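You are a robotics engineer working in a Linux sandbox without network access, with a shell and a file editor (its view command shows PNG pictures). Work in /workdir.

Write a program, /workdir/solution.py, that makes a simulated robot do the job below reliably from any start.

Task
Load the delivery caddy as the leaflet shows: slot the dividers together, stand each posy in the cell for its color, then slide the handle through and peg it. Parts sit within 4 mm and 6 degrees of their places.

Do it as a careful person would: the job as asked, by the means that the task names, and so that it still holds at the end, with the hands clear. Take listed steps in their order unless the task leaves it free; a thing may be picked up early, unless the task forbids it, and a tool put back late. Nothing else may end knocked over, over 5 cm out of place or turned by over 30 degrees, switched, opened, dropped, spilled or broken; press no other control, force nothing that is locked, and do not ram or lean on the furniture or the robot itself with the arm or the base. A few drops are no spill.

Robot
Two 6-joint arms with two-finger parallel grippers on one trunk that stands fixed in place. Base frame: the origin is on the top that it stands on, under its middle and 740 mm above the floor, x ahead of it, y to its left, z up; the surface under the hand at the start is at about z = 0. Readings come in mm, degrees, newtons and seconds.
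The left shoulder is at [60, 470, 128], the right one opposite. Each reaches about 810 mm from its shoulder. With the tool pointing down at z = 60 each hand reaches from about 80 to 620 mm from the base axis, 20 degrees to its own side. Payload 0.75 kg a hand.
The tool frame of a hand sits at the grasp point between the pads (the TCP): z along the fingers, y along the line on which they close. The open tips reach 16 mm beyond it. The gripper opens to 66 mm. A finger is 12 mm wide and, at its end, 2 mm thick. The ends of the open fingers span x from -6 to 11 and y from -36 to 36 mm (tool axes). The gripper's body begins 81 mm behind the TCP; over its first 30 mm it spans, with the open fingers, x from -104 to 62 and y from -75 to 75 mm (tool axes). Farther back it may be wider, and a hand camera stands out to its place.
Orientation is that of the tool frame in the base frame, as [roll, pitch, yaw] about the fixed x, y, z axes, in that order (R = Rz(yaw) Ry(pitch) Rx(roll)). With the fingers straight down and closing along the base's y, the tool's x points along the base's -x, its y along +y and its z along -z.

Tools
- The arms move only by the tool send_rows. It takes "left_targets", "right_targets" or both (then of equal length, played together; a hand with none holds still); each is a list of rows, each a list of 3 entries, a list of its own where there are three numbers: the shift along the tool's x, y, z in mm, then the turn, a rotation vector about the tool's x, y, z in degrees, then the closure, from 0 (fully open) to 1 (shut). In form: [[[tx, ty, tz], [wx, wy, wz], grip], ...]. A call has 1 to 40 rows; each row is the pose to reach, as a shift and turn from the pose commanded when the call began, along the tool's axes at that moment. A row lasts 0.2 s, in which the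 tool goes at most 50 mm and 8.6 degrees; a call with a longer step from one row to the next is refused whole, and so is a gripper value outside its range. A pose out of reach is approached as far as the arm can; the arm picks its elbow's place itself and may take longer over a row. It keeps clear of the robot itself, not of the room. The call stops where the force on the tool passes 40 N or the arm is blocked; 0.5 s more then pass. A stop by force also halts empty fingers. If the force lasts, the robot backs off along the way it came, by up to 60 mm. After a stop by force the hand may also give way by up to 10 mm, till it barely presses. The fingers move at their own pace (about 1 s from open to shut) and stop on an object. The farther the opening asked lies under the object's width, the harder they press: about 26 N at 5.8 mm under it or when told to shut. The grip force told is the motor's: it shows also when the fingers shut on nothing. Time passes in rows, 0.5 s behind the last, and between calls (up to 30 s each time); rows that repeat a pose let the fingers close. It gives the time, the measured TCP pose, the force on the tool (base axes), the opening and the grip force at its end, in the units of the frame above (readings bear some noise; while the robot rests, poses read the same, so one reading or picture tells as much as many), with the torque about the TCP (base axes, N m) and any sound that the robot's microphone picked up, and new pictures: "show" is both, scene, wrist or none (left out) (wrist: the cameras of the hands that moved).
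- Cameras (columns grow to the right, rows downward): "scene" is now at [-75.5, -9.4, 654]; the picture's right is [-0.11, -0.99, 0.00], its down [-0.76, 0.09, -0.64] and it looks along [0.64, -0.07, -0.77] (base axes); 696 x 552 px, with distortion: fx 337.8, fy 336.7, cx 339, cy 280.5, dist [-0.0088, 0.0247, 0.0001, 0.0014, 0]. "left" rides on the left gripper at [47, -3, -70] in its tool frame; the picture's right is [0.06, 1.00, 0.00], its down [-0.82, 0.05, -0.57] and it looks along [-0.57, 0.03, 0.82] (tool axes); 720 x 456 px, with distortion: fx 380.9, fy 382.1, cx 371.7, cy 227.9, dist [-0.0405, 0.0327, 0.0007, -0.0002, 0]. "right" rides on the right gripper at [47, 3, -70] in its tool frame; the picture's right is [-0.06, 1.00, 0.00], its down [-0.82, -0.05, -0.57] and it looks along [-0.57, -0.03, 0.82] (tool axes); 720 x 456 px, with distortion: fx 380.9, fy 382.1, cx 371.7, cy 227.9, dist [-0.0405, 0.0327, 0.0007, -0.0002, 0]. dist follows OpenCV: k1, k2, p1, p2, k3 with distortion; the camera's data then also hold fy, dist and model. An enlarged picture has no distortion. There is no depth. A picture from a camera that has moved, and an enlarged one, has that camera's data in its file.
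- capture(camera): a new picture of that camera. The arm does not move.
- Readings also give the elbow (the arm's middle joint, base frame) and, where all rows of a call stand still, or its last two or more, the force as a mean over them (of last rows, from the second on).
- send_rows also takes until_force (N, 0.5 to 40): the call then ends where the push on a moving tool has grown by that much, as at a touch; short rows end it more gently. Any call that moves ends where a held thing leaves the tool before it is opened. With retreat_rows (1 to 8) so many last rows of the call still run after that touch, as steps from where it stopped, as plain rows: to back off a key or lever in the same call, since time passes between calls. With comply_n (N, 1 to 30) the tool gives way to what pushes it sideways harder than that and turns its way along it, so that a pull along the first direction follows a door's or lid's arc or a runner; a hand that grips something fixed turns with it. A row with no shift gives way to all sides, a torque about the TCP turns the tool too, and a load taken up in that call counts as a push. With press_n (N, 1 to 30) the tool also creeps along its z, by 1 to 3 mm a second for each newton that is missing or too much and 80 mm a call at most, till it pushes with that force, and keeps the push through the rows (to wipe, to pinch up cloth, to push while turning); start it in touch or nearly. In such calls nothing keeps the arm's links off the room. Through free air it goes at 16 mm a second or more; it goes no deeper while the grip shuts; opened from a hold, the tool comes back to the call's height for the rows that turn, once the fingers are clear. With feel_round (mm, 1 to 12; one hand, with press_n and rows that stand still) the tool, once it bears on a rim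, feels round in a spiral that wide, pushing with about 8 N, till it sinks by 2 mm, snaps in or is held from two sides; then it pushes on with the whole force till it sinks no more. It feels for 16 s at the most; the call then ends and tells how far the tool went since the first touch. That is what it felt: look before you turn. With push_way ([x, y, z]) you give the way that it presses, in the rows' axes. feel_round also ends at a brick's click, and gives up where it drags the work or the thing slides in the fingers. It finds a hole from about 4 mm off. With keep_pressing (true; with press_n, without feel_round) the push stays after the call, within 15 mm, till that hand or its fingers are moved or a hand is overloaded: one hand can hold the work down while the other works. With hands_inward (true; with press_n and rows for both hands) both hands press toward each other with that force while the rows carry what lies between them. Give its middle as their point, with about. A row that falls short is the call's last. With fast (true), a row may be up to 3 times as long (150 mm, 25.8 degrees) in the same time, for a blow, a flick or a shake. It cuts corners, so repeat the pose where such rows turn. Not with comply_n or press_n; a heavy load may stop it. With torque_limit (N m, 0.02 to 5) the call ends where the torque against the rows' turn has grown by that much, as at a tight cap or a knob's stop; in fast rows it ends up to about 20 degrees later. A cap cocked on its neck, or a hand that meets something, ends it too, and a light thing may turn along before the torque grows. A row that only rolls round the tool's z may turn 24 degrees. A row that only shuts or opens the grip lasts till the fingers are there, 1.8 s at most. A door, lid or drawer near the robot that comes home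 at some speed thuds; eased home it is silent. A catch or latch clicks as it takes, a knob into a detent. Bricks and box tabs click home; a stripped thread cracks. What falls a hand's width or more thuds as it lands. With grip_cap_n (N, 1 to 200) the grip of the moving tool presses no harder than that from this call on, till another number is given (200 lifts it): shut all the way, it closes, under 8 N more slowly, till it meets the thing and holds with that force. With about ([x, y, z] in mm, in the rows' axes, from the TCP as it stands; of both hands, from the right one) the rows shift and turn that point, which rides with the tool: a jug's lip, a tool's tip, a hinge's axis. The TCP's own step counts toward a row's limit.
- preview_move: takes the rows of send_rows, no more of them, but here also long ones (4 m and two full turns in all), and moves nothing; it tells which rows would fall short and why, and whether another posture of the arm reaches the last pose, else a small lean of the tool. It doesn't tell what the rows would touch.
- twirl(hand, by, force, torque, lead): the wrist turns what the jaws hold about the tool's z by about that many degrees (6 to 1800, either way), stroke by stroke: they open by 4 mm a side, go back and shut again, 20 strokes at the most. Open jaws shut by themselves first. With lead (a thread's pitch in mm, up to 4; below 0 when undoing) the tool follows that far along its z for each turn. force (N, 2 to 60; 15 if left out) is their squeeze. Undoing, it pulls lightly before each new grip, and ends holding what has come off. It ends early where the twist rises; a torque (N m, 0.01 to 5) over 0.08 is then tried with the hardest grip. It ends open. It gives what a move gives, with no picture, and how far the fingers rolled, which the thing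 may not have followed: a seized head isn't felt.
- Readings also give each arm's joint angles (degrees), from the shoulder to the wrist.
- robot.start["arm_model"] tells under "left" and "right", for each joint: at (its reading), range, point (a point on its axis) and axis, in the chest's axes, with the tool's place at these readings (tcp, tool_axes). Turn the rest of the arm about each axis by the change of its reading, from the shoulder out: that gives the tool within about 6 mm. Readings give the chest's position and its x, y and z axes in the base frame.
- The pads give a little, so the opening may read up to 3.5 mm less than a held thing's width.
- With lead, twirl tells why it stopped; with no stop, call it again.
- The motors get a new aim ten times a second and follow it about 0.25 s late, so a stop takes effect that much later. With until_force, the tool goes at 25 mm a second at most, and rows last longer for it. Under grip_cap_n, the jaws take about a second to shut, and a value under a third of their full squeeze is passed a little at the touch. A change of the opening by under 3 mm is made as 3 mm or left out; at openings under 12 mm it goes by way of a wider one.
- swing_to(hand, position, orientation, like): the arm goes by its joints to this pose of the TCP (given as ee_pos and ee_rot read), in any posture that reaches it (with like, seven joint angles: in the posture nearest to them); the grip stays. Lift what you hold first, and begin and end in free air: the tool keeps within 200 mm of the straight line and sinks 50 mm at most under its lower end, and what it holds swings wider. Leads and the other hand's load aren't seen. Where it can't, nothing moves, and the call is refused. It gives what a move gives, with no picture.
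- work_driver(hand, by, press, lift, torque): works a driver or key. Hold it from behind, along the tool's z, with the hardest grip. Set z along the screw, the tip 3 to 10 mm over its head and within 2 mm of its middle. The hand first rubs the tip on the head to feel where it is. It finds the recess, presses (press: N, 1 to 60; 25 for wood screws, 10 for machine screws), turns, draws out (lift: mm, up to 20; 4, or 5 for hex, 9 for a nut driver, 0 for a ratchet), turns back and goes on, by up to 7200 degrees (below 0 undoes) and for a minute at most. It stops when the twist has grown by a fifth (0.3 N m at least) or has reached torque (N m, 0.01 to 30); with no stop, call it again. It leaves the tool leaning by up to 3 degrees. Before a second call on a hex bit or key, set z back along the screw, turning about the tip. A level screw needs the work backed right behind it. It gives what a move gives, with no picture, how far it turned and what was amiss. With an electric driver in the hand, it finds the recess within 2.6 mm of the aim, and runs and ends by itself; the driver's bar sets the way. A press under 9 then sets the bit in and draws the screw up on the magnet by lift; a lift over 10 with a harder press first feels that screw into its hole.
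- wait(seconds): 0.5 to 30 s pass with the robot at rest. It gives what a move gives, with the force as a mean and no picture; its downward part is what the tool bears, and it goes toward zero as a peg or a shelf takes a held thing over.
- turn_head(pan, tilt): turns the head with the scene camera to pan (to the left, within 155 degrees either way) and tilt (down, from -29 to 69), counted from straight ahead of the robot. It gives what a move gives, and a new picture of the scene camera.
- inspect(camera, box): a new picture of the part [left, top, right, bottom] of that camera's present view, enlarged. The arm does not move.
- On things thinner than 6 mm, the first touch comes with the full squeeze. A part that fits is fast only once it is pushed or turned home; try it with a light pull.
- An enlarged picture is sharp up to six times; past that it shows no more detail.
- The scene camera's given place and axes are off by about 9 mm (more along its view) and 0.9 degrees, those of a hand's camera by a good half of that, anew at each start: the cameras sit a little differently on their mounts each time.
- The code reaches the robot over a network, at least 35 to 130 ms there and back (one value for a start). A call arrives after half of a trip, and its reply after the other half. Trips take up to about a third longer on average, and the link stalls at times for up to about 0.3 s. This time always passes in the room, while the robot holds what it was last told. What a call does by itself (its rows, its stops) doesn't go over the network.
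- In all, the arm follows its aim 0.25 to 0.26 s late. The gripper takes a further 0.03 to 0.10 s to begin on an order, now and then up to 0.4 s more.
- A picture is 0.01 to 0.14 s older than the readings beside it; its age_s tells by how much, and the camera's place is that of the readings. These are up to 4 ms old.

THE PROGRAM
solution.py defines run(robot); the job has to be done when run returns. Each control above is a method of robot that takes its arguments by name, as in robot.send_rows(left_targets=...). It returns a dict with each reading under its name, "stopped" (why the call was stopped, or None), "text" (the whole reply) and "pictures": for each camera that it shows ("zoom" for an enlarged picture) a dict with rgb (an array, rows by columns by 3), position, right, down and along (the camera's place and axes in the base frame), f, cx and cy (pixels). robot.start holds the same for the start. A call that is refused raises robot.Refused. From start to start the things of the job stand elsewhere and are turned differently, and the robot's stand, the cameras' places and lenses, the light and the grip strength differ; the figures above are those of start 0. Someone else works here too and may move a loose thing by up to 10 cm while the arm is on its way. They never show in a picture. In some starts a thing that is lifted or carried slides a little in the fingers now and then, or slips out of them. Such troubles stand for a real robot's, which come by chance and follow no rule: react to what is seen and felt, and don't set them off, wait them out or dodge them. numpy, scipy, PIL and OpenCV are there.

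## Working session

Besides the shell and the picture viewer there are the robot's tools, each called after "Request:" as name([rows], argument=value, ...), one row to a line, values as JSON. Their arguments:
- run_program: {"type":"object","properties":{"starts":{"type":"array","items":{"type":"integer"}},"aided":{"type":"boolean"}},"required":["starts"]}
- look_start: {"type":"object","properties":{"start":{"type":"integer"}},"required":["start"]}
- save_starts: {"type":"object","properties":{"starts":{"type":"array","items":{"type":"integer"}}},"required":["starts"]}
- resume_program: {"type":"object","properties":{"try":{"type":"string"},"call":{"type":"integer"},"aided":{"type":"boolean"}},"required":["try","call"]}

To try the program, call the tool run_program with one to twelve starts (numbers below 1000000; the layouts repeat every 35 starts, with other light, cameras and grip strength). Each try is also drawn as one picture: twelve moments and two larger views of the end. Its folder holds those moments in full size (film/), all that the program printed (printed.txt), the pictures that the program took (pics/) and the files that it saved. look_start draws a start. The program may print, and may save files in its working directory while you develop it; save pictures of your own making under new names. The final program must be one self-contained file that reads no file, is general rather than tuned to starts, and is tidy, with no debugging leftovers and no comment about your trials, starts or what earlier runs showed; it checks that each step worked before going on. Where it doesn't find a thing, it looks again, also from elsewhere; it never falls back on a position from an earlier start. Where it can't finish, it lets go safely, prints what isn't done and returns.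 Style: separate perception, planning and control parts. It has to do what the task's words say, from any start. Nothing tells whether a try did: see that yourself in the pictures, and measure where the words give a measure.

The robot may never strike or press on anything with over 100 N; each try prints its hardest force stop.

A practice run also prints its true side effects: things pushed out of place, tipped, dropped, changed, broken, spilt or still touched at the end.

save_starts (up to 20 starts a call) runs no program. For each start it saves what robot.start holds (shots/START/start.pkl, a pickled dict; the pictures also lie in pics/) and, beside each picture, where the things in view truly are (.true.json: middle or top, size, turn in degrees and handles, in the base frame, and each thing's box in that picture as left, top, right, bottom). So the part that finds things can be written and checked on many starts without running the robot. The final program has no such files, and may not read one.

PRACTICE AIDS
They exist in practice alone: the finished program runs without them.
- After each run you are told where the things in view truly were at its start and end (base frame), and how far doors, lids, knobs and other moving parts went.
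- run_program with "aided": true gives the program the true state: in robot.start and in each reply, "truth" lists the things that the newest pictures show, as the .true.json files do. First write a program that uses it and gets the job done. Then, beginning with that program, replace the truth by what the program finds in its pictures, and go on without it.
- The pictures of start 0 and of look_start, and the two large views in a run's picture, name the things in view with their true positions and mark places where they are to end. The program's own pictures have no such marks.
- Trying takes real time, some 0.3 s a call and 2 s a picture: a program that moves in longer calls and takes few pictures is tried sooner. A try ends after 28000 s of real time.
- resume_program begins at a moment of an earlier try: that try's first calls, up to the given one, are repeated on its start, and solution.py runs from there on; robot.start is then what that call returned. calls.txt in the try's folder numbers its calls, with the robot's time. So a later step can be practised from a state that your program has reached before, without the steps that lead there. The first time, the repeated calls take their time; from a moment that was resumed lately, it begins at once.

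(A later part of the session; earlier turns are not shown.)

Request:
run_program(starts=[2049,2060,426,1010,2013,2030,425,1000], aided=true)

```text
start 2049: the program ran to its end; ended at 1145 s after 930 calls; force stops 0; side effects: none; picture: runs/048_start2049/film.png
truly, at the start (base frame, mm): delivery caddy middle [354.0, 84.0, 87.0], turned -86.0 degrees; long divider middle [395.0, 382.0, 28.0], turned -6.0 degrees; short divider middle [316.0, 354.0, 28.0], turned -6.0 degrees; short divider middle [466.0, 338.0, 28.0], turned -6.0 degrees; short divider middle [387.0, 310.0, 28.0], turned -6.0 degrees; table posy middle [292.0, -288.0, 62.0], turned 90.0 degrees; table posy middle [347.0, -184.0, 62.0], turned 73.0 degrees; table posy middle [558.0, -324.0, 62.0], turned -147.0 degrees; table posy middle [111.0, -109.0, 62.0], turned -137.0 degrees; table posy middle [56.0, -214.0, 62.0], turned 81.0 degrees; table posy middle [374.0, -288.0, 62.0], turned -82.0 degrees; table posy middle [461.0, -181.0, 62.0], turned 152.0 degrees; table posy middle [170.0, -279.0, 62.0], turned -129.0 degrees; handle bar middle [225.0, -38.0, 9.0], turned -81.0 degrees; handle peg middle [141.0, 42.0, 8.0], turned -116.0 degrees; handle peg middle [125.0, 267.0, 8.0], turned -150.0 degrees
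truly, at the end (base frame, mm): delivery caddy middle [354.0, 84.0, 87.0], turned -86.0 degrees; long divider middle [354.0, 84.0, 32.0], turned -86.0 degrees; short divider middle [355.0, 84.0, 32.0], turned 4.0 degrees; short divider middle [349.0, 148.0, 32.0], turned 4.0 degrees; short divider middle [358.0, 21.0, 32.0], turned 4.0 degrees; table posy middle [384.0, 117.0, 72.0], turned 68.0 degrees; table posy middle [388.0, 54.0, 72.0], turned 117.0 degrees; table posy middle [393.0, -8.0, 72.0], turned -156.0 degrees; table posy middle [380.0, 180.0, 72.0], turned 173.0 degrees; table posy middle [330.0, -12.0, 72.0], turned 155.0 degrees; table posy middle [316.0, 176.0, 72.0], turned -18.0 degrees; table posy middle [321.0, 114.0, 72.0], turned -174.0 degrees; table posy middle [325.0, 52.0, 72.0], turned -104.0 degrees; handle bar middle [355.0, 83.0, 151.0], turned -86.0 degrees; handle peg middle [344.0, 228.0, 157.0], turned 4.0 degrees; handle peg middle [364.0, -62.0, 157.0], turned -163.0 degrees
9 setbacks; The caddy is loaded. done 930 429 1560 (0.9, 568)

start 2060: the program ran to its end; ended at 1248 s after 975 calls; force stops 0; side effects: none; picture: runs/048_start2060/film.png
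truly, at the start (base frame, mm): delivery caddy middle [376.0, 69.0, 87.0], turned -71.0 degrees; long divider middle [400.0, 331.0, 28.0], turned 0.0 degrees; short divider middle [325.0, 295.0, 28.0], turned 0.0 degrees; short divider middle [475.0, 295.0, 28.0], turned 0.0 degrees; short divider middle [400.0, 259.0, 28.0], turned 0.0 degrees; table posy middle [143.0, -330.0, 62.0], turned -123.0 degrees; table posy middle [160.0, -101.0, 62.0], turned 96.0 degrees; table posy middle [246.0, -356.0, 62.0], turned 88.0 degrees; table posy middle [210.0, -191.0, 62.0], turned 155.0 degrees; table posy middle [424.0, -201.0, 62.0], turned 60.0 degrees; table posy middle [551.0, -270.0, 62.0], turned 152.0 degrees; table posy middle [409.0, -285.0, 62.0], turned -67.0 degrees; table posy middle [310.0, -164.0, 62.0], turned 158.0 degrees; handle bar middle [228.0, 34.0, 9.0], turned -87.0 degrees; handle peg middle [186.0, 194.0, 8.0], turned 119.0 degrees; handle peg middle [479.0, 393.0, 8.0], turned -46.0 degrees
truly, at the end (base frame, mm): delivery caddy middle [376.0, 67.0, 87.0], turned -71.0 degrees; long divider middle [376.0, 67.0, 32.0], turned -71.0 degrees; short divider middle [397.0, 7.0, 32.0], turned 18.0 degrees; short divider middle [376.0, 68.0, 32.0], turned 19.0 degrees; short divider middle [356.0, 127.0, 32.0], turned 19.0 degrees; table posy middle [394.0, 106.0, 72.0], turned -49.0 degrees; table posy middle [415.0, 47.0, 72.0], turned 104.0 degrees; table posy middle [357.0, 27.0, 72.0], turned 151.0 degrees; table posy middle [376.0, 166.0, 72.0], turned 118.0 degrees; table posy middle [377.0, -32.0, 72.0], turned 29.0 degrees; table posy middle [317.0, 146.0, 72.0], turned -121.0 degrees; table posy middle [336.0, 86.0, 72.0], turned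 -20.0 degrees; table posy middle [437.0, -12.0, 72.0], turned 167.0 degrees; handle bar middle [377.0, 66.0, 151.0], turned -71.0 degrees; handle peg middle [424.0, -71.0, 157.0], turned -156.0 degrees; handle peg middle [330.0, 204.0, 157.0], turned 18.0 degrees
10 setbacks; The caddy is loaded. done 975 467 1662 (0.85, 653)

start 426: the program ran to its end; ended at 1111 s after 927 calls; force stops 0; side effects: none; picture: runs/048_start426/film.png
truly, at the start (base frame, mm): delivery caddy middle [398.0, 57.0, 87.0], turned -86.0 degrees; long divider middle [389.0, 345.0, 28.0], turned 5.0 degrees; short divider middle [317.0, 303.0, 28.0], turned 5.0 degrees; short divider middle [466.0, 315.0, 28.0], turned 5.0 degrees; short divider middle [394.0, 273.0, 28.0], turned 5.0 degrees; table posy middle [104.0, -121.0, 62.0], turned 148.0 degrees; table posy middle [454.0, -146.0, 62.0], turned 170.0 degrees; table posy middle [323.0, -330.0, 62.0], turned 163.0 degrees; table posy middle [499.0, -296.0, 62.0], turned -104.0 degrees; table posy middle [69.0, -208.0, 62.0], turned 23.0 degrees; table posy middle [410.0, -278.0, 62.0], turned -175.0 degrees; table posy middle [368.0, -147.0, 62.0], turned 163.0 degrees; table posy middle [170.0, -227.0, 62.0], turned -107.0 degrees; handle bar middle [268.0, 9.0, 9.0], turned -97.0 degrees; handle peg middle [131.0, 118.0, 8.0], turned -153.0 degrees; handle peg middle [302.0, 415.0, 8.0], turned 36.0 degrees
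truly, at the end (base frame, mm): delivery caddy middle [398.0, 57.0, 87.0], turned -86.0 degrees; long divider middle [398.0, 57.0, 32.0], turned -86.0 degrees; short divider middle [402.0, -6.0, 32.0], turned 4.0 degrees; short divider middle [398.0, 57.0, 32.0], turned 4.0 degrees; short divider middle [393.0, 120.0, 32.0], turned 4.0 degrees; table posy middle [428.0, 91.0, 72.0], turned 152.0 degrees; table posy middle [364.0, 87.0, 72.0], turned -157.0 degrees; table posy middle [369.0, 24.0, 72.0], turned -153.0 degrees; table posy middle [373.0, -39.0, 72.0], turned -161.0 degrees; table posy middle [424.0, 153.0, 72.0], turned 117.0 degrees; table posy middle [361.0, 149.0, 72.0], turned -62.0 degrees; table posy middle [431.0, 29.0, 72.0], turned 168.0 degrees; table posy middle [437.0, -35.0, 72.0], turned -90.0 degrees; handle bar middle [398.0, 57.0, 151.0], turned -86.0 degrees; handle peg middle [407.0, -89.0, 157.0], turned -177.0 degrees; handle peg middle [389.0, 202.0, 157.0], turned 6.0 degrees
8 setbacks; The caddy is loaded. done 927 433 1543 (0.89, 757)

start 1010: the program ran to its end; ended at 1104 s after 917 calls; force stops 0; side effects: none; picture: runs/048_start1010/film.png
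truly, at the start (base frame, mm): delivery caddy middle [376.0, 69.0, 87.0], turned -71.0 degrees; long divider middle [400.0, 331.0, 28.0], turned 0.0 degrees; short divider middle [325.0, 295.0, 28.0], turned 0.0 degrees; short divider middle [475.0, 295.0, 28.0], turned 0.0 degrees; short divider middle [400.0, 259.0, 28.0], turned 0.0 degrees; table posy middle [143.0, -330.0, 62.0], turned -123.0 degrees; table posy middle [160.0, -101.0, 62.0], turned 96.0 degrees; table posy middle [246.0, -356.0, 62.0], turned 88.0 degrees; table posy middle [210.0, -191.0, 62.0], turned 155.0 degrees; table posy middle [424.0, -201.0, 62.0], turned 60.0 degrees; table posy middle [551.0, -270.0, 62.0], turned 152.0 degrees; table posy middle [409.0, -285.0, 62.0], turned -67.0 degrees; table posy middle [310.0, -164.0, 62.0], turned 158.0 degrees; handle bar middle [228.0, 34.0, 9.0], turned -87.0 degrees; handle peg middle [186.0, 194.0, 8.0], turned 119.0 degrees; handle peg middle [479.0, 393.0, 8.0], turned -46.0 degrees
truly, at the end (base frame, mm): delivery caddy middle [376.0, 69.0, 87.0], turned -72.0 degrees; long divider middle [376.0, 69.0, 32.0], turned -72.0 degrees; short divider middle [396.0, 8.0, 32.0], turned 18.0 degrees; short divider middle [376.0, 69.0, 32.0], turned 18.0 degrees; short divider middle [357.0, 129.0, 32.0], turned 18.0 degrees; table posy middle [396.0, 109.0, 72.0], turned -45.0 degrees; table posy middle [417.0, 49.0, 72.0], turned 103.0 degrees; table posy middle [356.0, 29.0, 72.0], turned 146.0 degrees; table posy middle [378.0, 168.0, 72.0], turned 111.0 degrees; table posy middle [377.0, -31.0, 72.0], turned 10.0 degrees; table posy middle [316.0, 149.0, 72.0], turned -120.0 degrees; table posy middle [337.0, 89.0, 72.0], turned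 -19.0 degrees; table posy middle [437.0, -11.0, 72.0], turned 163.0 degrees; handle bar middle [377.0, 68.0, 151.0], turned -72.0 degrees; handle peg middle [332.0, 206.0, 157.0], turned 19.0 degrees; handle peg middle [423.0, -70.0, 157.0], turned -126.0 degrees
10 setbacks; The caddy is loaded. done 917 448 1559 (0.87, 465)

start 2013: the program ran to its end; ended at 1044 s after 902 calls; force stops 0; side effects: none; picture: runs/048_start2013/film.png
truly, at the start (base frame, mm): delivery caddy middle [338.0, 60.0, 87.0], turned -89.0 degrees; long divider middle [400.0, 381.0, 28.0], turned 0.0 degrees; short divider middle [325.0, 345.0, 28.0], turned 0.0 degrees; short divider middle [475.0, 345.0, 28.0], turned 0.0 degrees; short divider middle [400.0, 309.0, 28.0], turned 0.0 degrees; table posy middle [268.0, -223.0, 62.0], turned -84.0 degrees; table posy middle [635.0, -230.0, 62.0], turned 167.0 degrees; table posy middle [107.0, -247.0, 62.0], turned -162.0 degrees; table posy middle [160.0, 145.0, 62.0], turned 33.0 degrees; table posy middle [303.0, -306.0, 62.0], turned -68.0 degrees; table posy middle [419.0, -225.0, 62.0], turned 56.0 degrees; table posy middle [525.0, -182.0, 62.0], turned 169.0 degrees; table posy middle [457.0, 5.0, 62.0], turned -5.0 degrees; handle bar middle [231.0, 77.0, 9.0], turned -90.0 degrees; handle peg middle [290.0, 268.0, 8.0], turned 128.0 degrees; handle peg middle [406.0, 443.0, 8.0], turned -51.0 degrees
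truly, at the end (base frame, mm): delivery caddy middle [338.0, 60.0, 87.0], turned -89.0 degrees; long divider middle [338.0, 61.0, 32.0], turned -89.0 degrees; short divider middle [338.0, 61.0, 32.0], turned 1.0 degrees; short divider middle [337.0, 125.0, 32.0], turned 1.0 degrees; short divider middle [339.0, -3.0, 32.0], turned 1.0 degrees; table posy middle [369.0, 93.0, 72.0], turned -53.0 degrees; table posy middle [306.0, 92.0, 72.0], turned -159.0 degrees; table posy middle [308.0, 28.0, 72.0], turned -44.0 degrees; table posy middle [369.0, 156.0, 72.0], turned 0.0 degrees; table posy middle [308.0, -36.0, 72.0], turned -52.0 degrees; table posy middle [305.0, 154.0, 72.0], turned 118.0 degrees; table posy middle [371.0, 31.0, 72.0], turned -135.0 degrees; table posy middle [371.0, -34.0, 72.0], turned -43.0 degrees; handle bar middle [231.0, 77.0, 9.0], turned -90.0 degrees; handle peg middle [290.0, 268.0, 8.0], turned 128.0 degrees; handle peg middle [406.0, 443.0, 8.0], turned -51.0 degrees
17 setbacks; Not done: the handle, the left peg, the right peg done 902 467 1588 (0.91, 559)

start 2030: the program ran to its end; ended at 976 s after 794 calls; force stops 0; side effects: none; picture: runs/048_start2030/film.png
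truly, at the start (base frame, mm): delivery caddy middle [317.0, 45.0, 87.0], turned -90.0 degrees; long divider middle [400.0, 331.0, 28.0], turned 0.0 degrees; short divider middle [325.0, 295.0, 28.0], turned 0.0 degrees; short divider middle [475.0, 295.0, 28.0], turned 0.0 degrees; short divider middle [400.0, 259.0, 28.0], turned 0.0 degrees; table posy middle [411.0, -278.0, 62.0], turned -80.0 degrees; table posy middle [241.0, -205.0, 62.0], turned 4.0 degrees; table posy middle [553.0, -358.0, 62.0], turned -85.0 degrees; table posy middle [103.0, -316.0, 62.0], turned -115.0 degrees; table posy middle [132.0, -151.0, 62.0], turned 69.0 degrees; table posy middle [310.0, -325.0, 62.0], turned 14.0 degrees; table posy middle [358.0, -179.0, 62.0], turned -118.0 degrees; table posy middle [223.0, -335.0, 62.0], turned -60.0 degrees; handle bar middle [200.0, 26.0, 9.0], turned -88.0 degrees; handle peg middle [263.0, 382.0, 8.0], turned 175.0 degrees; handle peg middle [457.0, 159.0, 8.0], turned 30.0 degrees
truly, at the end (base frame, mm): delivery caddy middle [317.0, 45.0, 87.0], turned -90.0 degrees; long divider middle [316.0, 45.0, 32.0], turned -90.0 degrees; short divider middle [316.0, -19.0, 32.0], turned 0.0 degrees; short divider middle [317.0, 108.0, 32.0], turned 0.0 degrees; short divider middle [317.0, 45.0, 32.0], turned 0.0 degrees; table posy middle [285.0, 139.0, 72.0], turned -18.0 degrees; table posy middle [347.0, 13.0, 72.0], turned 55.0 degrees; table posy middle [347.0, -50.0, 72.0], turned -85.0 degrees; table posy middle [285.0, -50.0, 72.0], turned -135.0 degrees; table posy middle [349.0, 139.0, 72.0], turned 119.0 degrees; table posy middle [348.0, 76.0, 72.0], turned 45.0 degrees; table posy middle [286.0, 77.0, 72.0], turned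 -81.0 degrees; table posy middle [285.0, 14.0, 72.0], turned -39.0 degrees; handle bar middle [317.0, 44.0, 151.0], turned -90.0 degrees; handle peg middle [317.0, 190.0, 157.0], turned 1.0 degrees; handle peg middle [316.0, -101.0, 157.0], turned -165.0 degrees
5 setbacks; The caddy is loaded. done 794 361 1304 (0.93, 356)

start 425: the program ran to its end; ended at 1087 s after 847 calls; force stops 0; side effects: none; picture: runs/048_start425/film.png
truly, at the start (base frame, mm): delivery caddy middle [320.0, 158.0, 87.0], turned -88.0 degrees; long divider middle [394.0, 468.0, 28.0], turned -5.0 degrees; short divider middle [315.0, 440.0, 28.0], turned -5.0 degrees; short divider middle [465.0, 425.0, 28.0], turned -5.0 degrees; short divider middle [387.0, 397.0, 28.0], turned -5.0 degrees; table posy middle [454.0, -192.0, 62.0], turned -5.0 degrees; table posy middle [129.0, -5.0, 62.0], turned -104.0 degrees; table posy middle [473.0, 157.0, 62.0], turned -98.0 degrees; table posy middle [87.0, 104.0, 62.0], turned 127.0 degrees; table posy middle [127.0, -203.0, 62.0], turned 143.0 degrees; table posy middle [374.0, -84.0, 62.0], turned 180.0 degrees; table posy middle [249.0, -191.0, 62.0], turned -157.0 degrees; table posy middle [449.0, 2.0, 62.0], turned 16.0 degrees; handle bar middle [199.0, 104.0, 9.0], turned -92.0 degrees; handle peg middle [178.0, 402.0, 8.0], turned 7.0 degrees; handle peg middle [151.0, 352.0, 8.0], turned 98.0 degrees
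truly, at the end (base frame, mm): delivery caddy middle [319.0, 158.0, 87.0], turned -88.0 degrees; long divider middle [319.0, 158.0, 32.0], turned -88.0 degrees; short divider middle [319.0, 159.0, 32.0], turned 2.0 degrees; short divider middle [317.0, 222.0, 32.0], turned 2.0 degrees; short divider middle [322.0, 94.0, 32.0], turned 2.0 degrees; table posy middle [285.0, 252.0, 72.0], turned 90.0 degrees; table posy middle [352.0, 127.0, 72.0], turned -103.0 degrees; table posy middle [289.0, 126.0, 72.0], turned -17.0 degrees; table posy middle [347.0, 253.0, 72.0], turned -153.0 degrees; table posy middle [291.0, 62.0, 72.0], turned -176.0 degrees; table posy middle [348.0, 190.0, 72.0], turned -140.0 degrees; table posy middle [286.0, 189.0, 72.0], turned 165.0 degrees; table posy middle [354.0, 65.0, 72.0], turned -12.0 degrees; handle bar middle [320.0, 158.0, 151.0], turned -88.0 degrees; handle peg middle [314.0, 303.0, 157.0], turned 18.0 degrees; handle peg middle [325.0, 14.0, 157.0], turned -163.0 degrees
7 setbacks; The caddy is loaded. done 847 389 1408 (0.87, 212)

start 1000: the program ran to its end; ended at 1153 s after 972 calls; force stops 0; side effects: none; picture: runs/048_start1000/film.png
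truly, at the start (base frame, mm): delivery caddy middle [384.0, 67.0, 87.0], turned -95.0 degrees; long divider middle [400.0, 364.0, 28.0], turned -12.0 degrees; short divider middle [320.0, 344.0, 28.0], turned -12.0 degrees; short divider middle [467.0, 314.0, 28.0], turned -12.0 degrees; short divider middle [386.0, 294.0, 28.0], turned -12.0 degrees; table posy middle [103.0, -124.0, 62.0], turned 124.0 degrees; table posy middle [449.0, -315.0, 62.0], turned 6.0 degrees; table posy middle [299.0, -348.0, 62.0], turned 87.0 degrees; table posy middle [100.0, 7.0, 62.0], turned -42.0 degrees; table posy middle [299.0, -272.0, 62.0], turned -161.0 degrees; table posy middle [415.0, -231.0, 62.0], turned 103.0 degrees; table posy middle [33.0, -215.0, 62.0], turned 57.0 degrees; table posy middle [305.0, -176.0, 62.0], turned 36.0 degrees; handle bar middle [189.0, -49.0, 9.0], turned 84.0 degrees; handle peg middle [177.0, 179.0, 8.0], turned 169.0 degrees; handle peg middle [115.0, 185.0, 8.0], turned 80.0 degrees
truly, at the end (base frame, mm): delivery caddy middle [384.0, 67.0, 87.0], turned -95.0 degrees; long divider middle [384.0, 67.0, 32.0], turned -95.0 degrees; short divider middle [390.0, 130.0, 32.0], turned -5.0 degrees; short divider middle [384.0, 67.0, 32.0], turned -5.0 degrees; short divider middle [378.0, 4.0, 32.0], turned -5.0 degrees; table posy middle [419.0, 95.0, 72.0], turned 169.0 degrees; table posy middle [356.0, 102.0, 72.0], turned 52.0 degrees; table posy middle [349.0, 39.0, 72.0], turned 132.0 degrees; table posy middle [425.0, 158.0, 72.0], turned -127.0 degrees; table posy middle [344.0, -24.0, 72.0], turned -166.0 degrees; table posy middle [362.0, 164.0, 72.0], turned 178.0 degrees; table posy middle [415.0, 33.0, 72.0],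 turned -177.0 degrees; table posy middle [407.0, -30.0, 72.0], turned 29.0 degrees; handle bar middle [384.0, 67.0, 151.0], turned 84.0 degrees; handle peg middle [369.0, -77.0, 157.0], turned -169.0 degrees; handle peg middle [399.0, 212.0, 157.0], turned -9.0 degrees
10 setbacks; The caddy is loaded. done 972 467 1597 (0.9, 336)
```

```bash
cd /workdir; cp dev/v5_clean.py solution.py; grep -n "Setback\|^==\|Giving\|update" runs/048_start2013/out.txt | tail -42 | cut -c1-220; echo; cat runs/048_*/out.txt | grep "Setback" | sed 's/the [a-z]* posy/posy/' | sort | uniq -c
```

```text
253:   update 20 lost [] moved []
254:== the white posy of the front row t 636.4 real 773 call 561
268:Setback: the white posy of the front row is not in its place.
270:   update 23 lost [] moved []
271:   update 24 lost [] moved []
272:== the white posy of the front row t 682.5 real 871 call 609
286:== the yellow posy of the front row t 715.8 real 923 call 637
300:Setback: the yellow posy of the front row is not in its place.
302:   update 27 lost [] moved []
303:== the yellow posy of the front row t 752.2 real 1004 call 673
317:Setback: the yellow posy of the front row is not in its place.
319:   update 30 lost [] moved []
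320:   update 31 lost [] moved []
321:== the yellow posy of the front row t 801.5 real 1097 call 718
335:== the purple posy of the front row t 833.8 real 1144 call 745
348:Setback: the purple posy of the front row is not in its place.
350:   update 34 lost [] moved []
351:== the purple posy of the front row t 879.6 real 1233 call 783
389:== the handle t 959.5 real 1368 call 834
391:Setback: no way was found to bring the peg to its place.
393:   update 37 lost [] moved []
394:== the handle t 959.5 real 1396 call 842
396:Setback: no way was found to bring the peg to its place.
398:   update 40 lost [] moved []
399:   update 41 lost [] moved []
400:== the handle t 991.7 real 1440 call 858
402:Setback: no way was found to bring the peg to its place.
404:   update 44 lost [] moved []
405:== the handle t 991.7 real 1470 call 866
407:Setback: no way was found to bring the peg to its place.
409:   update 47 lost [] moved []
410:   update 48 lost [] moved []
411:== the handle t 991.7 real 1510 call 880
413:Setback: no way was found to bring the peg to its place.
415:   update 51 lost [] moved []
416:== the handle t 991.7 real 1541 call 888
418:Setback: no way was found to bring the peg to its place.
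420:   update 54 lost [] moved []
421:   update 55 lost [] moved []
422:== the handle t 991.7 real 1580 call 902
424:Setback: no way was found to bring the peg to its place.
425:Giving up: too many setbacks.

      7 Setback: no way was found to bring the peg to its place.
     36 Setback: posy of the back row is not in its place.
     30 Setback: posy of the front row is not in its place.
      1 Setback: the peg is not where it was expected.
      1 Setback: the peg slipped out of the left hand.
      1 Setback: there is no clear route for the right arm.
```

View /workdir/runs/048_start2013/film.png

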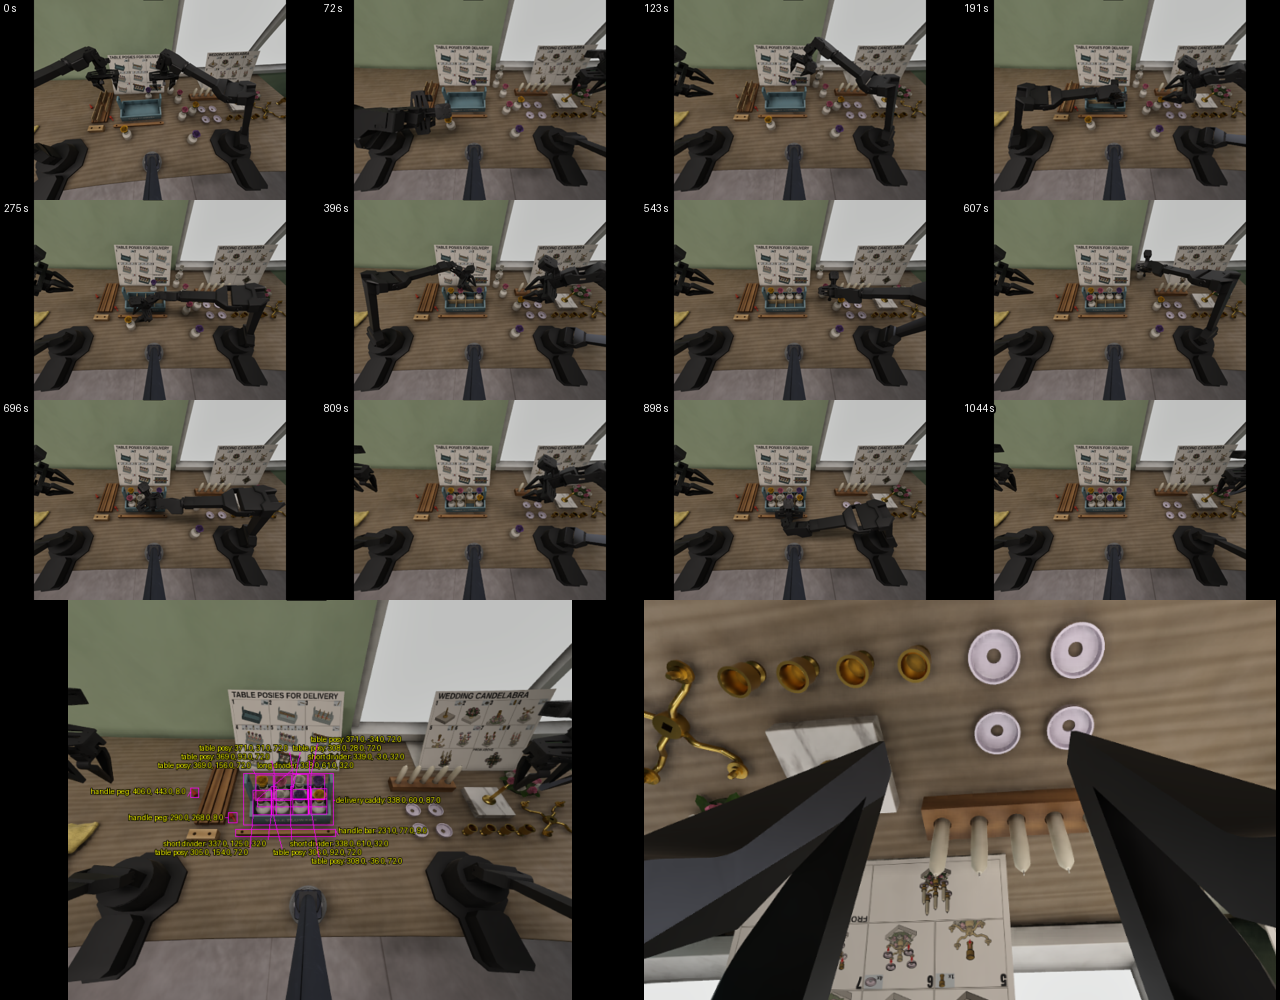

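```bash
cd /workdir; sed -n '1,57p;101,443p' dev/src/g_plan.py
```

```text
# ======================================================================================
# Planning: how each part can be held and how it goes in
# ======================================================================================
Grips = namedtuple("Grips", "poses widths prices symmetries force lift")
Stage = namedtuple("Stage", "pose look tolerance")
Offers = namedtuple("Offers", "prices postures")    # of holding a thing, for each symmetry and grip
Pick = namedtuple("Pick", "arm grip width")
Scoop = namedtuple("Scoop", "arm grip sweep upright")
Insert = namedtuple("Insert", "arm stages")
Lay = namedtuple("Lay", "arm pose")
HandOver = namedtuple("HandOver", "arm pose pick")
SCOOP_WIDTH = 16                # the room between the fingers for a leaning divider's upper edge


def grip(point, lean, overhang, roll=0.0):
    """The tool's pose in a thing's frame, the fingertips reaching past the point by the overhang."""
    return shift(point) @ turn(X * roll) @ pointing(0, lean) @ shift(-PAD_X, 0, overhang - 16)


def grips_from(entries, symmetries, force, lift):
    """From (pose, width, price) entries; lift is how far the thing is first raised straight up."""
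    return Grips(*(np.array(column) for column in zip(*entries)), symmetries, force, lift)


def divider_grips(places, tabs):
    """By its faces; lying, by its long edges; hemmed in, by a tab, with a fingertip in the notch beside that."""
    upright = [(grip((x, 0, 34), lean, 8), 4, abs(x) / 100 + (lean / 60) ** 2)
               for x in places for lean in range(-30, 61, 15)]
    flat = [(grip((x, 0, 22), lean, 0.5, roll), DIVIDER_HEIGHT, 3 + abs(x) / 100 + abs(lean) / 20)
            for x in places for lean in (0, 20) for roll in (90, -90)]
    hemmed_in = [(shift(tab) @ turn(roll * X) @ turn(yaw * Z) @ grip((0, 0, 0), lean, 1.2), TAB_WIDTH, 9 + abs(lean) / 10)
                 for tab in tabs for lean in (0, 20, -20) for roll in (90, -90) for yaw in (90, -90)]
    return grips_from(upright + flat + hemmed_in, rotations(2, [0, 180]), 200, 50)


GRIPS = {
    "long divider": divider_grips((-84, -42, -21, 21, 42, 84), [(31.5, 0, 33), (95, 0, 33)]),
    "short divider": divider_grips((-36, -24, 24, 36), [(32, 0, 11)]),
    "posy": grips_from([(grip((0, 0, 69.5), lean, 8), 28, price) for lean, price in
                        ((0, 1.0), (45, 0), (55, 0), (65, 0.1), (80, 0.3))], rotations(2, range(0, 360, 10)), 20, 50),
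    "bar": grips_from([(grip((side * x, 0, 0), lean, 5), 18, (lean / 60) ** 2)
                       for x in (35, 65, 95, 125, 153) for side in (1, -1) for lean in range(-30, 46, 15)],
                      np.array([turn(180 * axis) for axis in (0 * X, X, Y, Z)]), 200, 35),
    "peg": grips_from([(grip((0, 0, 11), side * lean, 4), 16, 0.2 * (side < 0)) for lean in range(50, 131, 10) for side in (1, -1)]
                      + [(grip((0, 0, -3), 0, 4, roll), SHANK + 20, 4) for roll in (90, -90)], rotations(2, range(0, 360, 10)), 20, 22),
    "peg block": grips_from([(turn(Z * yaw) @ grip((x, 0, 27), lean, 5), 34, 0) for yaw in (0, 180)
                             for x in (-30, 0, 30) for lean in range(-30, 61, 15)], rotations(2, [0]), 20, 35),
}


def standoff(thing, grips):
    """How far behind each grip the open hand is clear of the thing, and stops to look."""
    return np.where((thing.kind == "posy") & (grips[..., 2, 2] < -0.9), 80.0, 55.0)


# ======================================================================================
# Planning: postures, clearance, routes and the next move
# ======================================================================================
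def strain(q):
    """How awkward postures are: 0 for easy ones, infinite where the arm must not go."""
    least, low = np.array([[-70, -70, 27, -160, 12, -165], [-40, -25, 50, -100, 30, -135]])
    high, most = np.array([[110, 55, 138, 100, 100, 135], [140, 66, 162, 160, 117, 165]])
    beyond = np.maximum((low - q) / (low - least), (q - high) / (most - high)).clip(0, None)
    return np.where((beyond <= 1).all(-1), 2 * (beyond ** 2).sum(-1), np.inf)


def hand_balls(opening):
    """Centres, for each opening given, and radii of the balls that stand for a hand."""
    balls = np.vstack([FINGERS[1].balls, FINGERS[-1].balls, HAND_BODY.balls])
    sides = np.repeat([0.5, -0.5, 0], [len(FINGERS[1].balls)] * 2 + [len(HAND_BODY.balls)])
    return balls[:, :3] + np.multiply.outer(opening, np.outer(sides, Y)), balls[:, 3]


class Planner:
    """Chooses arms, grips and routes in the scene as it was last seen."""

    DETOUR = 3.0                # the price of setting a thing down or handing it over on the way
    CRAMPED = 9.0               # the price of a grip from which on a leaning divider is first stood up
    SLIP = 0.12                 # how far a carried thing may swing in the fingers, in radians
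    ROOM = np.array([18.0, 20.0, 140.0])    # kept in transit from things, from clutter and from the table

    def __init__(self, rig, scene):
        self.rig, self.scene, self.random = rig, scene, np.random.default_rng(0)

    def obstacles(self, but=None):
        return self.rig.fixtures() + [thing for thing in self.scene.things if thing is not but]

    def gaps(self, arm, q, opening, obstacles, load=None):
        """Gaps of the arm at these joints to the obstacles, to unknown clutter and to the table."""
        upper, fore, tool = (arm.model.base @ link for link in arm.model.chain(q + arm.model.errors[:6]))
        centres, radii = hand_balls(opening)
        own = clearance(apply(arm.model.chain(q)[2], centres), radii, [Thing("no go", np.eye(4), shape=NO_GO)])
        if load:
            carried = apply(arm.hold, load.shape.balls[:, :3])
            swollen = load.shape.balls[:, 3] + self.SLIP * norm(carried, axis=1)
            upper_arm = Thing("upper arm", np.eye(4), shape=UPPER_ARM_BODY)
            own = np.minimum(own, clearance(apply(inv(upper) @ tool, carried), swollen, [upper_arm]))
            centres, radii = np.vstack([centres, carried]), np.r_[radii, swollen]
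        centres = np.concatenate([apply(tool, centres), apply(fore, FOREARM_BODY.balls[:, :3])], axis=-2)
        radii = np.r_[radii, FOREARM_BODY.balls[:, 3]]
        return np.stack([np.minimum(clearance(centres, radii, obstacles), own),
                         (self.scene.clutter.distance(centres) - radii).min(-1), (centres[..., 2] - radii).min(-1)], -1)

    def offers(self, arm, thing, poses, grips, widths):
        """What it costs to take the thing through the poses, the open hand coming or going at the last."""
        carried = np.array(poses) @ (GRIPS[thing.kind].symmetries[:, None] @ grips)[:, :, None]
        backed = carried[:, :, -1:] @ np.array([[shift(-f * far * Z) for f in (0, 0.33, 0.66, 1)] for far in standoff(thing, grips)])
        paths = np.concatenate([carried, backed], axis=2)
        q, slant = arm.model.joints(paths), np.abs(paths[..., -1, 2, 1])
        prices = (strain(q) + sum(4 * np.exp(-(norm(q - stop, axis=-1) / 25) ** 2) for stop in arm.stops)).max(-1) + 8 * slant
        fit = np.isfinite(prices) & (np.ptp(q, axis=-2).max(-1) < 100) & ((paths @ [0, 0, -100, 1])[..., 2].min(-1) > 50)
        fit &= slant < 0.6 + paths[..., -1, 2, 3] / 800
        prices[~fit] = np.inf
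        if fit.any():
            shut = np.broadcast_to(widths, fit.shape)[fit]
            opening = np.outer(open_for(shut), np.ones(paths.shape[2]))
            if "divider" in thing.kind:     # the fingers must not close round a neighbour as well
                opening[:, len(poses) - 1] = shut
            things, clutter, table = self.gaps(arm, q[fit], opening, self.obstacles(but=thing)).min(1).T
            crowding = 4 * np.exp(-things.clip(-3, None) / 3) + (10 - clutter).clip(0, None) / 8
            prices[fit] += np.where((things > -2) & (table > -1), crowding + 6 * (things < 0.5), np.inf)
        return Offers(prices, np.nan_to_num(q[:, :, 0]))

    def lift(self, thing):
        """The shift by which the thing is first raised; a threaded bar stays in its posts."""
        return shift((0 if self.scene.is_threaded(thing) else GRIPS[thing.kind].lift) * Z)

    def rest_offers(self, arm, thing, pose, grips, widths):
        return self.offers(arm, thing, [self.lift(thing) @ pose, pose], grips, widths)

    def way_offers(self, arm, thing, ways, grips, widths):
        """The offers of all the ways, one after the other. The bar droops unless held near its middle."""
        offers = [self.offers(arm, thing, self.scene.caddy.pose @ waypoints(way), grips, widths) for way in ways]
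        prices, postures = (np.vstack(column) for column in zip(*offers))
        if thing.kind == "bar":
            prices += np.abs(grips[:, 0, 3] / 65) ** 3
        return Offers(prices, postures)

    def room(self, thing, poses):
        """How far the thing would be from everything else in each of the poses."""
        centres, radii = apply(poses, thing.shape.balls[:, :3]), thing.shape.balls[:, 3]
        return np.minimum(clearance(centres, radii, self.obstacles(but=thing), 40.0),
                          (self.scene.clutter.distance(centres) - radii).min(-1))

    def free_spots(self, thing):
        """Poses in which the thing can rest on bare table: well spread between the arms, and for
        the bar also just beside where it is."""
        rest = LOOKS[thing.kind].rests[0]
        yaws = [0] if thing.kind == "posy" else range(0, 360, 45)
        places = np.array(list(itertools.product(range(100, 480, 15), range(-240, 241, 15))))
        poses = np.array([[flat_pose(x, y, yaw) @ rest for yaw in yaws] for x, y in places])
        merit, chosen = self.room(thing, poses).max(1) - 0.1 * np.abs(places[:, 1]) - 0.05 * np.abs(places[:, 0] - 180), []
        for i in np.argsort(-merit):
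            if len(chosen) < (10 if thing.kind == "posy" else 4) and all(norm(places[i] - places[j]) > 70 for j in chosen):
                chosen.append(i)
        below = flat_pose(*thing.position[:2], heading(thing.pose[:, 0]))
        beside = [below @ shift(side * y * Y) @ rest for y in (30, 45, 60) for side in (1, -1) if thing.kind == "bar"]
        spots = np.array(beside + list(np.vstack(poses[chosen])))
        return spots[self.room(thing, spots) > 12]

    def resting_place(self, arm):
        """Where the arm can set down what it holds: in its old place, or else on bare table."""
        thing = arm.held
        for spot in [thing.taken_from, *self.free_spots(thing)]:
            prices = self.rest_offers(arm, thing, spot, inv(arm.hold)[None], np.array([arm.opening])).prices
            if np.isfinite(prices).any():
                return spot @ GRIPS[thing.kind].symmetries[prices.argmin()]
        return thing.taken_from

    def next_move(self, thing, ways, directly=True):
        """The price of bringing the thing to the end of one of the ways, and the first move of that."""
        grips, arms = GRIPS[thing.kind], list(self.rig.arms.values())
        holder = next((arm for arm in arms if arm.held is thing), None)
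        if not holder and "divider" in thing.kind and 12 < footing(thing.pose)[1] < 66 and self.pick_price(thing) > self.CRAMPED:
            price, move = min(self.scoops(thing), key=lambda option: option[0])
            if np.isfinite(price):
                return price + self.CRAMPED, move
        if holder:
            poses, widths = inv(holder.hold)[None], np.array([holder.opening])
            starts = {holder: Offers(np.zeros((1, 1)), holder.q[None, None])}
        else:
            poses, widths = grips.poses, grips.widths
            starts = self.pickups(thing, thing.pose, arms)
        options = [(np.inf, None, None)]
        for arm, start in starts.items() if directly else ():
            price, (s, e, g) = cheapest_carry(start, self.way_offers(arm, thing, ways, poses, widths))
            way, symmetry = ways[e // len(grips.symmetries)], grips.symmetries[e % len(grips.symmetries)]
            options.append((price, (s, g), Insert(arm, [stage._replace(pose=stage.pose @ symmetry) for stage in way])))
        dear = starts and min(option[0] for option in options) > min(s.prices.min() for s in starts.values()) + self.DETOUR
        if dear and not self.scene.is_threaded(thing):
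            ends = {arm: self.way_offers(arm, thing, ways, grips.poses, grips.widths) for arm in arms}
            detours = self.hand_overs if "divider" in thing.kind else self.stopovers
            if any(np.isfinite(end.prices).any() for end in ends.values()):
                options += detours(thing, starts, poses, widths, ends)
        price, index, move = min(options, key=lambda option: option[0])
        if move and not holder:
            move = Pick(move.arm, grips.symmetries[index[0]] @ poses[index[1]], widths[index[1]])
        return price, move

    def pickups(self, thing, pose, arms):
        """The offers of those arms that can take the thing from a resting pose."""
        grips = GRIPS[thing.kind]
        offers = {arm: self.rest_offers(arm, thing, pose, grips.poses, grips.widths) for arm in arms}
        return {arm: Offers(o.prices + grips.prices, o.postures) for arm, o in offers.items() if np.isfinite(o.prices).any()}

    def scoops(self, divider):
        """Options of standing a leaning divider up, with one finger behind its upper edge."""
        foot, lean = footing(divider.pose)
        angles = np.radians(np.linspace(lean, 10, 7))
        arc = DIVIDER_HEIGHT * np.c_[0 * angles, np.sin(angles), np.cos(angles) - 1] + (0, 1 - open_for(SCOOP_WIDTH) / 2, 8)
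        sweep = np.array([foot @ shift(offset) for offset in [arc[0] + 4 * Y, *arc[arc[:, 1] > 0], -3 * Z]])
        places = np.arange(-0.75, 0.75, 0.015) * divider.shape.high[0]
        grips = np.array([grip((x, 0, 34), swing, 8) for x in places for swing in (-15, 0, 15)])
        symmetries, own = GRIPS[divider.kind].symmetries, inv(divider.pose)
        for arm in self.rig.arms.values():
            prices = self.offers(arm, divider, [self.lift(divider) @ foot, *sweep[::-1]], grips, SCOOP_WIDTH).prices
            prices += np.abs(grips[:, 0, 3]) / 100
            s, g = np.unravel_index(prices.argmin(), prices.shape)
            tools = own @ sweep @ symmetries[s] @ grips[g]
            yield prices[s, g], Scoop(arm, tools[0], tools[1:], own @ foot @ turn(lean * X) @ inv(own @ foot))

    def busy_parts(self, thing, move):
        """The arm's parts and the thing, at each of the poses between which the move takes place."""
        model, hold = move.arm.model, move.arm.hold if move.arm.held else inv(move.grip)
        if isinstance(move, Insert):
            poses = [self.scene.caddy.pose @ move.stages[i].pose for i in (0, -1)]
        else:
            poses = [shift(z * Z) @ (move if move.arm.held else thing).pose for z in (0, 60)]
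        return [part for pose in poses for part in
                [Thing(thing.kind, pose)] + model.parts(model.joints(pose @ inv(hold)), FULL_OPENING) if np.isfinite(part.pose).all()]

    def stopovers(self, thing, starts, poses, widths, ends):
        """Options of setting the thing down where it can be taken anew."""
        able = [arm for arm, end in ends.items() if np.isfinite(end.prices).any()]
        for spot in self.free_spots(thing):
            onward = min([20.0] + [cheapest_carry(again, ends[arm])[0] for arm, again in self.pickups(thing, spot, able).items()])
            for arm, start in starts.items():
                price, (s, e, g) = cheapest_carry(start, self.rest_offers(arm, thing, spot, poses, widths))
                pose = spot @ GRIPS[thing.kind].symmetries[e]
                if thing.kind == "bar":     # held by its end, it should not go far
                    price += norm(apply(pose, thing.shape.corners) - thing.corners, axis=1).max() / 80
                yield price + onward + self.DETOUR, (s, g), Lay(arm, pose)

    def hand_overs(self, thing, starts, poses, widths, ends):
        """Options of passing the thing to the other hand, high above the table."""
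        grips = GRIPS[thing.kind]
        # A hand that will have to give the thing back should leave as much of it free as it can.
        giving_back = 40 - np.abs(grips.poses @ [0, 0, -100, 1])[:, 0] / 6
        for (giver, start), yaw, roll in itertools.product(starts.items(), range(0, 180, 30), (0, 60, -60)):
            taker, station = self.rig.other(giver), flat_pose(240, 0, yaw, 260) @ turn(X * roll)
            given = self.offers(giver, thing, [station], poses, widths).prices + start.prices.min(0)
            taken = (self.offers(taker, thing, [station], grips.poses, grips.widths).prices
                     + np.minimum(ends[taker].prices.min(0), giving_back) + grips.prices)
            totals = given[:, :, None, None] + taken
            for index in np.argsort(totals, axis=None)[:min(150, np.isfinite(totals).sum())]:
                s, g, t, h = np.unravel_index(index, totals.shape)
                first, second = grips.symmetries[s] @ poses[g], grips.symmetries[t] @ grips.poses[h]
                centres, radii = hand_balls(open_for(grips.widths[h]))
                if clearance(apply(second, centres), radii, hand_parts(first, open_for(widths[g]))) > 12:
                    pick = Pick(taker, inv(grips.symmetries[s]) @ second, grips.widths[h])
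                    yield (totals[s, g, t, h] + self.DETOUR, (start.prices[:, g].argmin(), g),
                           HandOver(giver, station @ grips.symmetries[s], pick))
                    break

    def pick_price(self, thing):
        return min([np.inf] + [offers.prices.min() for offers in self.pickups(thing, thing.pose, self.rig.arms.values()).values()])

    def room_for(self, peg, block):
        """The moves, if any are needed, that shift the peg block a little so that the peg can be taken."""
        grips, home, balls = GRIPS[block.kind], block.pose, block.shape.balls
        options = [(self.pick_price(peg), ())]
        starts = self.pickups(block, home, self.rig.arms.values()) if options[0][0] > 2 * self.DETOUR else {}
        for (arm, start), offset, spin in itertools.product(starts.items(), circle(42, 0, 24), (-18, 0, 18)):
            spot = shift(offset) @ home @ turn(Z * spin)
            if clearance(apply(spot, balls[:, :3]), balls[:, 3], self.obstacles(but=block)) > 4:
                price, (_, _, g) = cheapest_carry(start, self.rest_offers(arm, block, spot, grips.poses, grips.widths))
                block.pose = spot
                options.append((price + self.pick_price(peg) + self.DETOUR, (Pick(arm, grips.poses[g], grips.widths[g]), Lay(arm, spot))))
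                block.pose = home
        return min(options, key=lambda option: option[0])[1]

    def viewpoints(self, arm, target, distances, yaws=(-180, 180), leans=(-20, 45), spins=(-150, 150)):
        """Postures, well clear of everything, in which the hand's camera sees the target past the fingers."""
        sight = unit([-0.33, 0, 0.94])
        yaw, lean, spin, distance = np.random.default_rng(0).uniform(*zip(yaws, leans, spins, distances), (1000, 4)).T
        poses = pointing(yaw, lean) @ np.array([turn(sight * angle) for angle in spin])
        poses[:, :3, 3] = target - np.einsum("nij,nj->ni", poses[:, :3, :3], arm.model.camera[:3, 3] + np.outer(distance, sight))
        q = arm.model.joints(poses)
        q = q[strain(q) < 0.5]
        return q[(self.gaps(arm, q, FULL_OPENING, self.obstacles()) >= (25, 30, 200)).all(1)] if len(q) else q

    def lookout(self, arm, busy):
        """A posture on the arm's own side from which its camera sees the caddy, well away from
        the other arm and the busy parts."""
        target, busy = self.scene.caddy.position.round(-1) + 80 * Z, [*busy, *self.rig.other(arm).parts()]
        q = self.viewpoints(arm, target, (430, 540), np.sort(np.multiply((-45, -100), arm.model.side)), (15, 42), (0, 0))
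        centres, radii = hand_balls(FULL_OPENING)
        aside = (arm.model.tool(q)[:, :3, 3] - target) * (1, arm.model.side, 1)
        q = q[np.argsort(strain(q) + norm(aside - (-150, 310, 220), axis=1) / 100)]
        return next((joints for joints in q if clearance(apply(arm.model.tool(joints), centres), radii, busy, 99.0) > 80),
                    arm.model.joints(arm.model.parked))

    def searching_postures(self):
        """Arms and postures that show the table from near by, first where the scene camera can't see it."""
        places = lattice(range(60, 661, 20), range(-480, 621, 20), [8])
        places = places[self.scene.clutter.distance(places + 120 * Z) > 0]
        places = places[clearance(places[:, None], 0.0, self.obstacles()) > 5]
        interest = np.where(self.rig.lens("scene").shows(places, self.obstacles()), 1.0, 8.0)
        nearby = norm(places[:, None] - places, axis=2) < 150
        for _ in range(10):
            middle = np.argmax(nearby @ interest)
            options = []
            for arm in self.rig.arms.values():
                for q in self.viewpoints(arm, places[middle], (320, 430))[:12]:
                    lens = self.rig.lens(arm.hand, q)
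                    options.append((lens.shows(places, self.obstacles()) & (norm(places - lens.eye, axis=1) < 480), arm, q))
            interest[nearby[middle]] *= 0.6
            if options:
                shown, arm, q = max(options, key=lambda option: interest @ option[0])
                interest[shown] *= 0.05
                yield arm, q

    def leg(self, arm, a, b):
        """Joint readings from a to b, a thing in the hand staying as high and as upright as at the ends."""
        fractions = np.linspace(0, 1, int(np.abs((b - a) * [1, 1, 1, 0.5, 0.5, 0.5]).max() / 1.2) + 3)
        q = a + np.outer(fractions, b - a)
        if arm.held and arm.held.kind != "peg":
            poses = arm.model.tool(q)
            poses[:, 2, 3] = np.linspace(poses[0, 2, 3], poses[-1, 2, 3], len(q))
            up = (poses @ arm.hold)[:, :3, 2]
            wanted = unit(up[0] + np.outer(fractions, up[-1] - up[0]))
            swing = unit(np.cross(up, wanted)) * np.arccos((up * wanted).sum(1).clip(-1, 1))[:, None]
            poses[:, :3, :3] = Rotation.from_rotvec(swing).as_matrix() @ poses[:, :3, :3]
            q = arm.model.joints(poses)
        return q

    def route(self, arm, goal):
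        """Legs from where the arm is to the goal's joint readings, by a lazily checked roadmap."""
        ends = np.array([arm.q, goal])
        if np.isnan(ends).any():
            raise Setback(f"a pose is out of the {arm.hand} arm's reach")
        obstacles = self.obstacles(but=arm.held) + self.rig.other(arm).parts()
        opening = max(arm.opening, FULL_OPENING * (1 - arm.closure))
        end_gaps, end_places = self.gaps(arm, ends, opening, obstacles, arm.held), arm.model.tool(ends)[:, :3, 3]
        steepest = max(120, ends[:, 4].max() + 1)

        def clear(q, care):
            if np.isnan(q).any() or np.abs(np.diff(q, axis=0)).max() > 12 or not 8 < q[:, 4].min() <= q[:, 4].max() < steepest:
                return False
            away = norm(arm.model.tool(q)[:, None, :3, 3] - end_places, axis=2)[..., None]
            needed = np.minimum((end_gaps - 2 + away * [0.08, 0.1, 0.6] * care).min(1), self.ROOM * care)
            return all((self.gaps(arm, q[::n], opening, obstacles, arm.held) >= needed[::n]).all() for n in (7, 1))

        along = arm.model.tool(np.nan_to_num(self.leg(arm, *ends)))
        anchors = along[np.linspace(0, len(along) - 1, 5).astype(int)]
        anchors[:, :3, 3] = 0
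        anchors = list(zip(np.linspace(*end_places, 5), anchors))
        sway = (0, 0, 30) if arm.held and arm.held.kind == "posy" else (18, 18, 25)
        for care, scattered, stride in ((1.0, 8, 1000), (1.0, 30, 60), (0.7, 50, 30), (0.4, 80, 20)):
            lifts = [shift(place + z * Z) @ pose for place, pose in anchors for z in (40, 80, 130, 190)]
            lifts += [shift(place) @ pose @ shift(-70 * Z) for place, pose in anchors]
            lifts += [shift(place + self.random.uniform((-150, -120, 20), (80, 120, 270))) @ turn(self.random.normal(0, sway)) @ pose
                      for place, pose in anchors * scattered]
            nodes = arm.model.joints(np.array(lifts))
            nodes = nodes[np.isfinite(strain(nodes))]
            nodes = np.vstack([ends] + [q for q in nodes if clear(np.array([q, q]), care)])
            lengths = norm((nodes[:, None] - nodes) * [1, 1, 1, 0.5, 0.5, 0.4], axis=2)
            lengths, legs = 12 + lengths + lengths ** 2 / stride, {}
            for _ in range(100 + 5 * scattered):
                reached, before = dijkstra(lengths, indices=0, return_predecessors=True)
                if np.isinf(reached[1]):
                    break
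                hops, node = [], 1
                while node:
                    hops, node = [(before[node], node)] + hops, before[node]
                for i, j in [hop for hop in hops if hop not in legs]:
                    legs[i, j] = self.leg(arm, nodes[i], nodes[j])
                    if not clear(legs[i, j], care):
                        lengths[i, j] = lengths[j, i] = np.inf
                        break
                else:
                    return [legs[hop] for hop in hops]
        raise Setback(f"there is no clear route for the {arm.hand} arm")


def open_for(width):
    """The opening with which the fingers come to a grip of that width, and leave it."""
    return np.interp(width, (4, 16, 18, 28, 46), (21, 29, 35, 51, 62))


def cheapest_carry(start, end):
    """The least price of carrying a thing from one set of offers to another, much turning being
    dear; and the index of its start, of its end and of its grip."""
    def windings(q):
        return np.stack([q[..., 5] + 0.8 * q[..., 3] - q[..., 0], 0.8 * q[..., 3]], -1) / 160

    prices = start.prices[:, None] + end.prices + ((windings(start.postures)[:, None] - windings(end.postures)) ** 2).sum(-1)
    return prices.min(), np.unravel_index(prices.argmin(), prices.shape)
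```

```bash
cd /workdir; sed -n 389,392p runs/048_start2013/out.txt; for d in runs/0*_start*; do n=${d##*start}; n=${n%%_*}; [ $((n%35)) = 18 ] && [ -f $d/out.txt ] && { echo $d; grep "plan peg" $d/out.txt | head -3; }; done; cat dev/bd.sh; cat dev/w13.py | head -30; grep -B8 -A4 "no clear route" runs/048_*/out.txt | cut -c15-170
```

```text
== the handle t 959.5 real 1368 call 834
  plan peg [291. 289.   8.] inf NoneType None  (0.2s) call 834
Setback: no way was found to bring the peg to its place.
   RECOVER False call 834
runs/012_start88
runs/016_start158
  plan peg [286. 279.   8.] 15.6 Pick left lean 110 at -10 (4.7s) call 415
  plan peg [286. 278.  29.] 4.0 Lay left  (2.7s) call 423
  plan peg [399. 450.   7.] 1.2 Pick left lean 90 at -12 (0.2s) call 471
runs/039_start2013
  plan peg [291. 289.   8.] 16.9 Pick left lean 110 at -12 (6.2s) call 434
  plan peg [291. 290.  28.] 4.1 Lay left  (3.9s) call 443
runs/040_start2013
  plan peg [291. 289.   8.] 18.6 Pick left lean 120 at -11 (8.2s) call 454
  plan peg [290. 291.  28.] 4.7 Lay left  (4.3s) call 462
  plan peg [175.   0.   8.] 1.4 Pick left lean 80 at -11 (0.8s) call 550
runs/048_start2013
  plan peg [291. 289.   8.] inf NoneType None  (0.2s) call 834
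  plan peg [291. 289.   8.] inf NoneType None  (0.1s) call 842
  plan peg [291. 289.   8.] inf NoneType None  (0.1s) call 858
#!/bin/sh
# debug build for offline use only
cd /workdir/dev; cat src/*.py dbg.py > soldbg.py
from mock import *
import soldbg as S
nm=Planner.next_move
def f(s,t,w,*a):
    r=nm(s,t,w,*a)
    if t.kind==sys.argv[2]: print(t,t.position.round(),round(r[0],2),type(r[1]).__name__,r[1] and r[1].arm.hand)
    return r
Planner.next_move=f
n=int(sys.argv[1]); M=Mock(n,n,0); patch(M); S.run(M)
2049/out.txt-   find yellow posy q0.93 n200 d [ 0.4  0.6  1.3 -0.2 -0.4 -0. ]  o 85
2049/out.txt-   seat the yellow posy of the front row True [-0.6  0.4  0.3] mid [-0.8  0.1  0.3] tilt 0.4
2049/out.txt-== the purple posy of the front row t 789.4 real 964 call 653
2049/out.txt-  plan purple posy [ 159. -279.   -1.] 1.7 Pick right lean 65 at -6 (0.6s) call 653
2049/out.txt-   find purple posy q0.79 n175 d [-1.   1.   0.7 -0.  -0.   0. ]  o 86
2049/out.txt-   find purple posy q0.74 n70 d [-0.  -0.1  0.   0.   0.  -0. ]  o 87
2049/out.txt-   grip 809.3 right [ 151.4 -275.6   76.1] F [0.3, -1.3, 0.1] o 28.8 22.4  
2049/out.txt-  plan purple posy [ 157. -277.   50.] 0.8 Insert right  (0.0s) call 663
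2049/out.txt:Setback: there is no clear route for the right arm.
2049/out.txt-   RECOVER False call 663
2049/out.txt-   update 24 lost [] moved []
2049/out.txt-== the purple posy of the front row t 811.5 real 1018 call 671
2049/out.txt-  plan purple posy [ 157. -277.   50.] 0.8 Insert right  (0.0s) call 671
```

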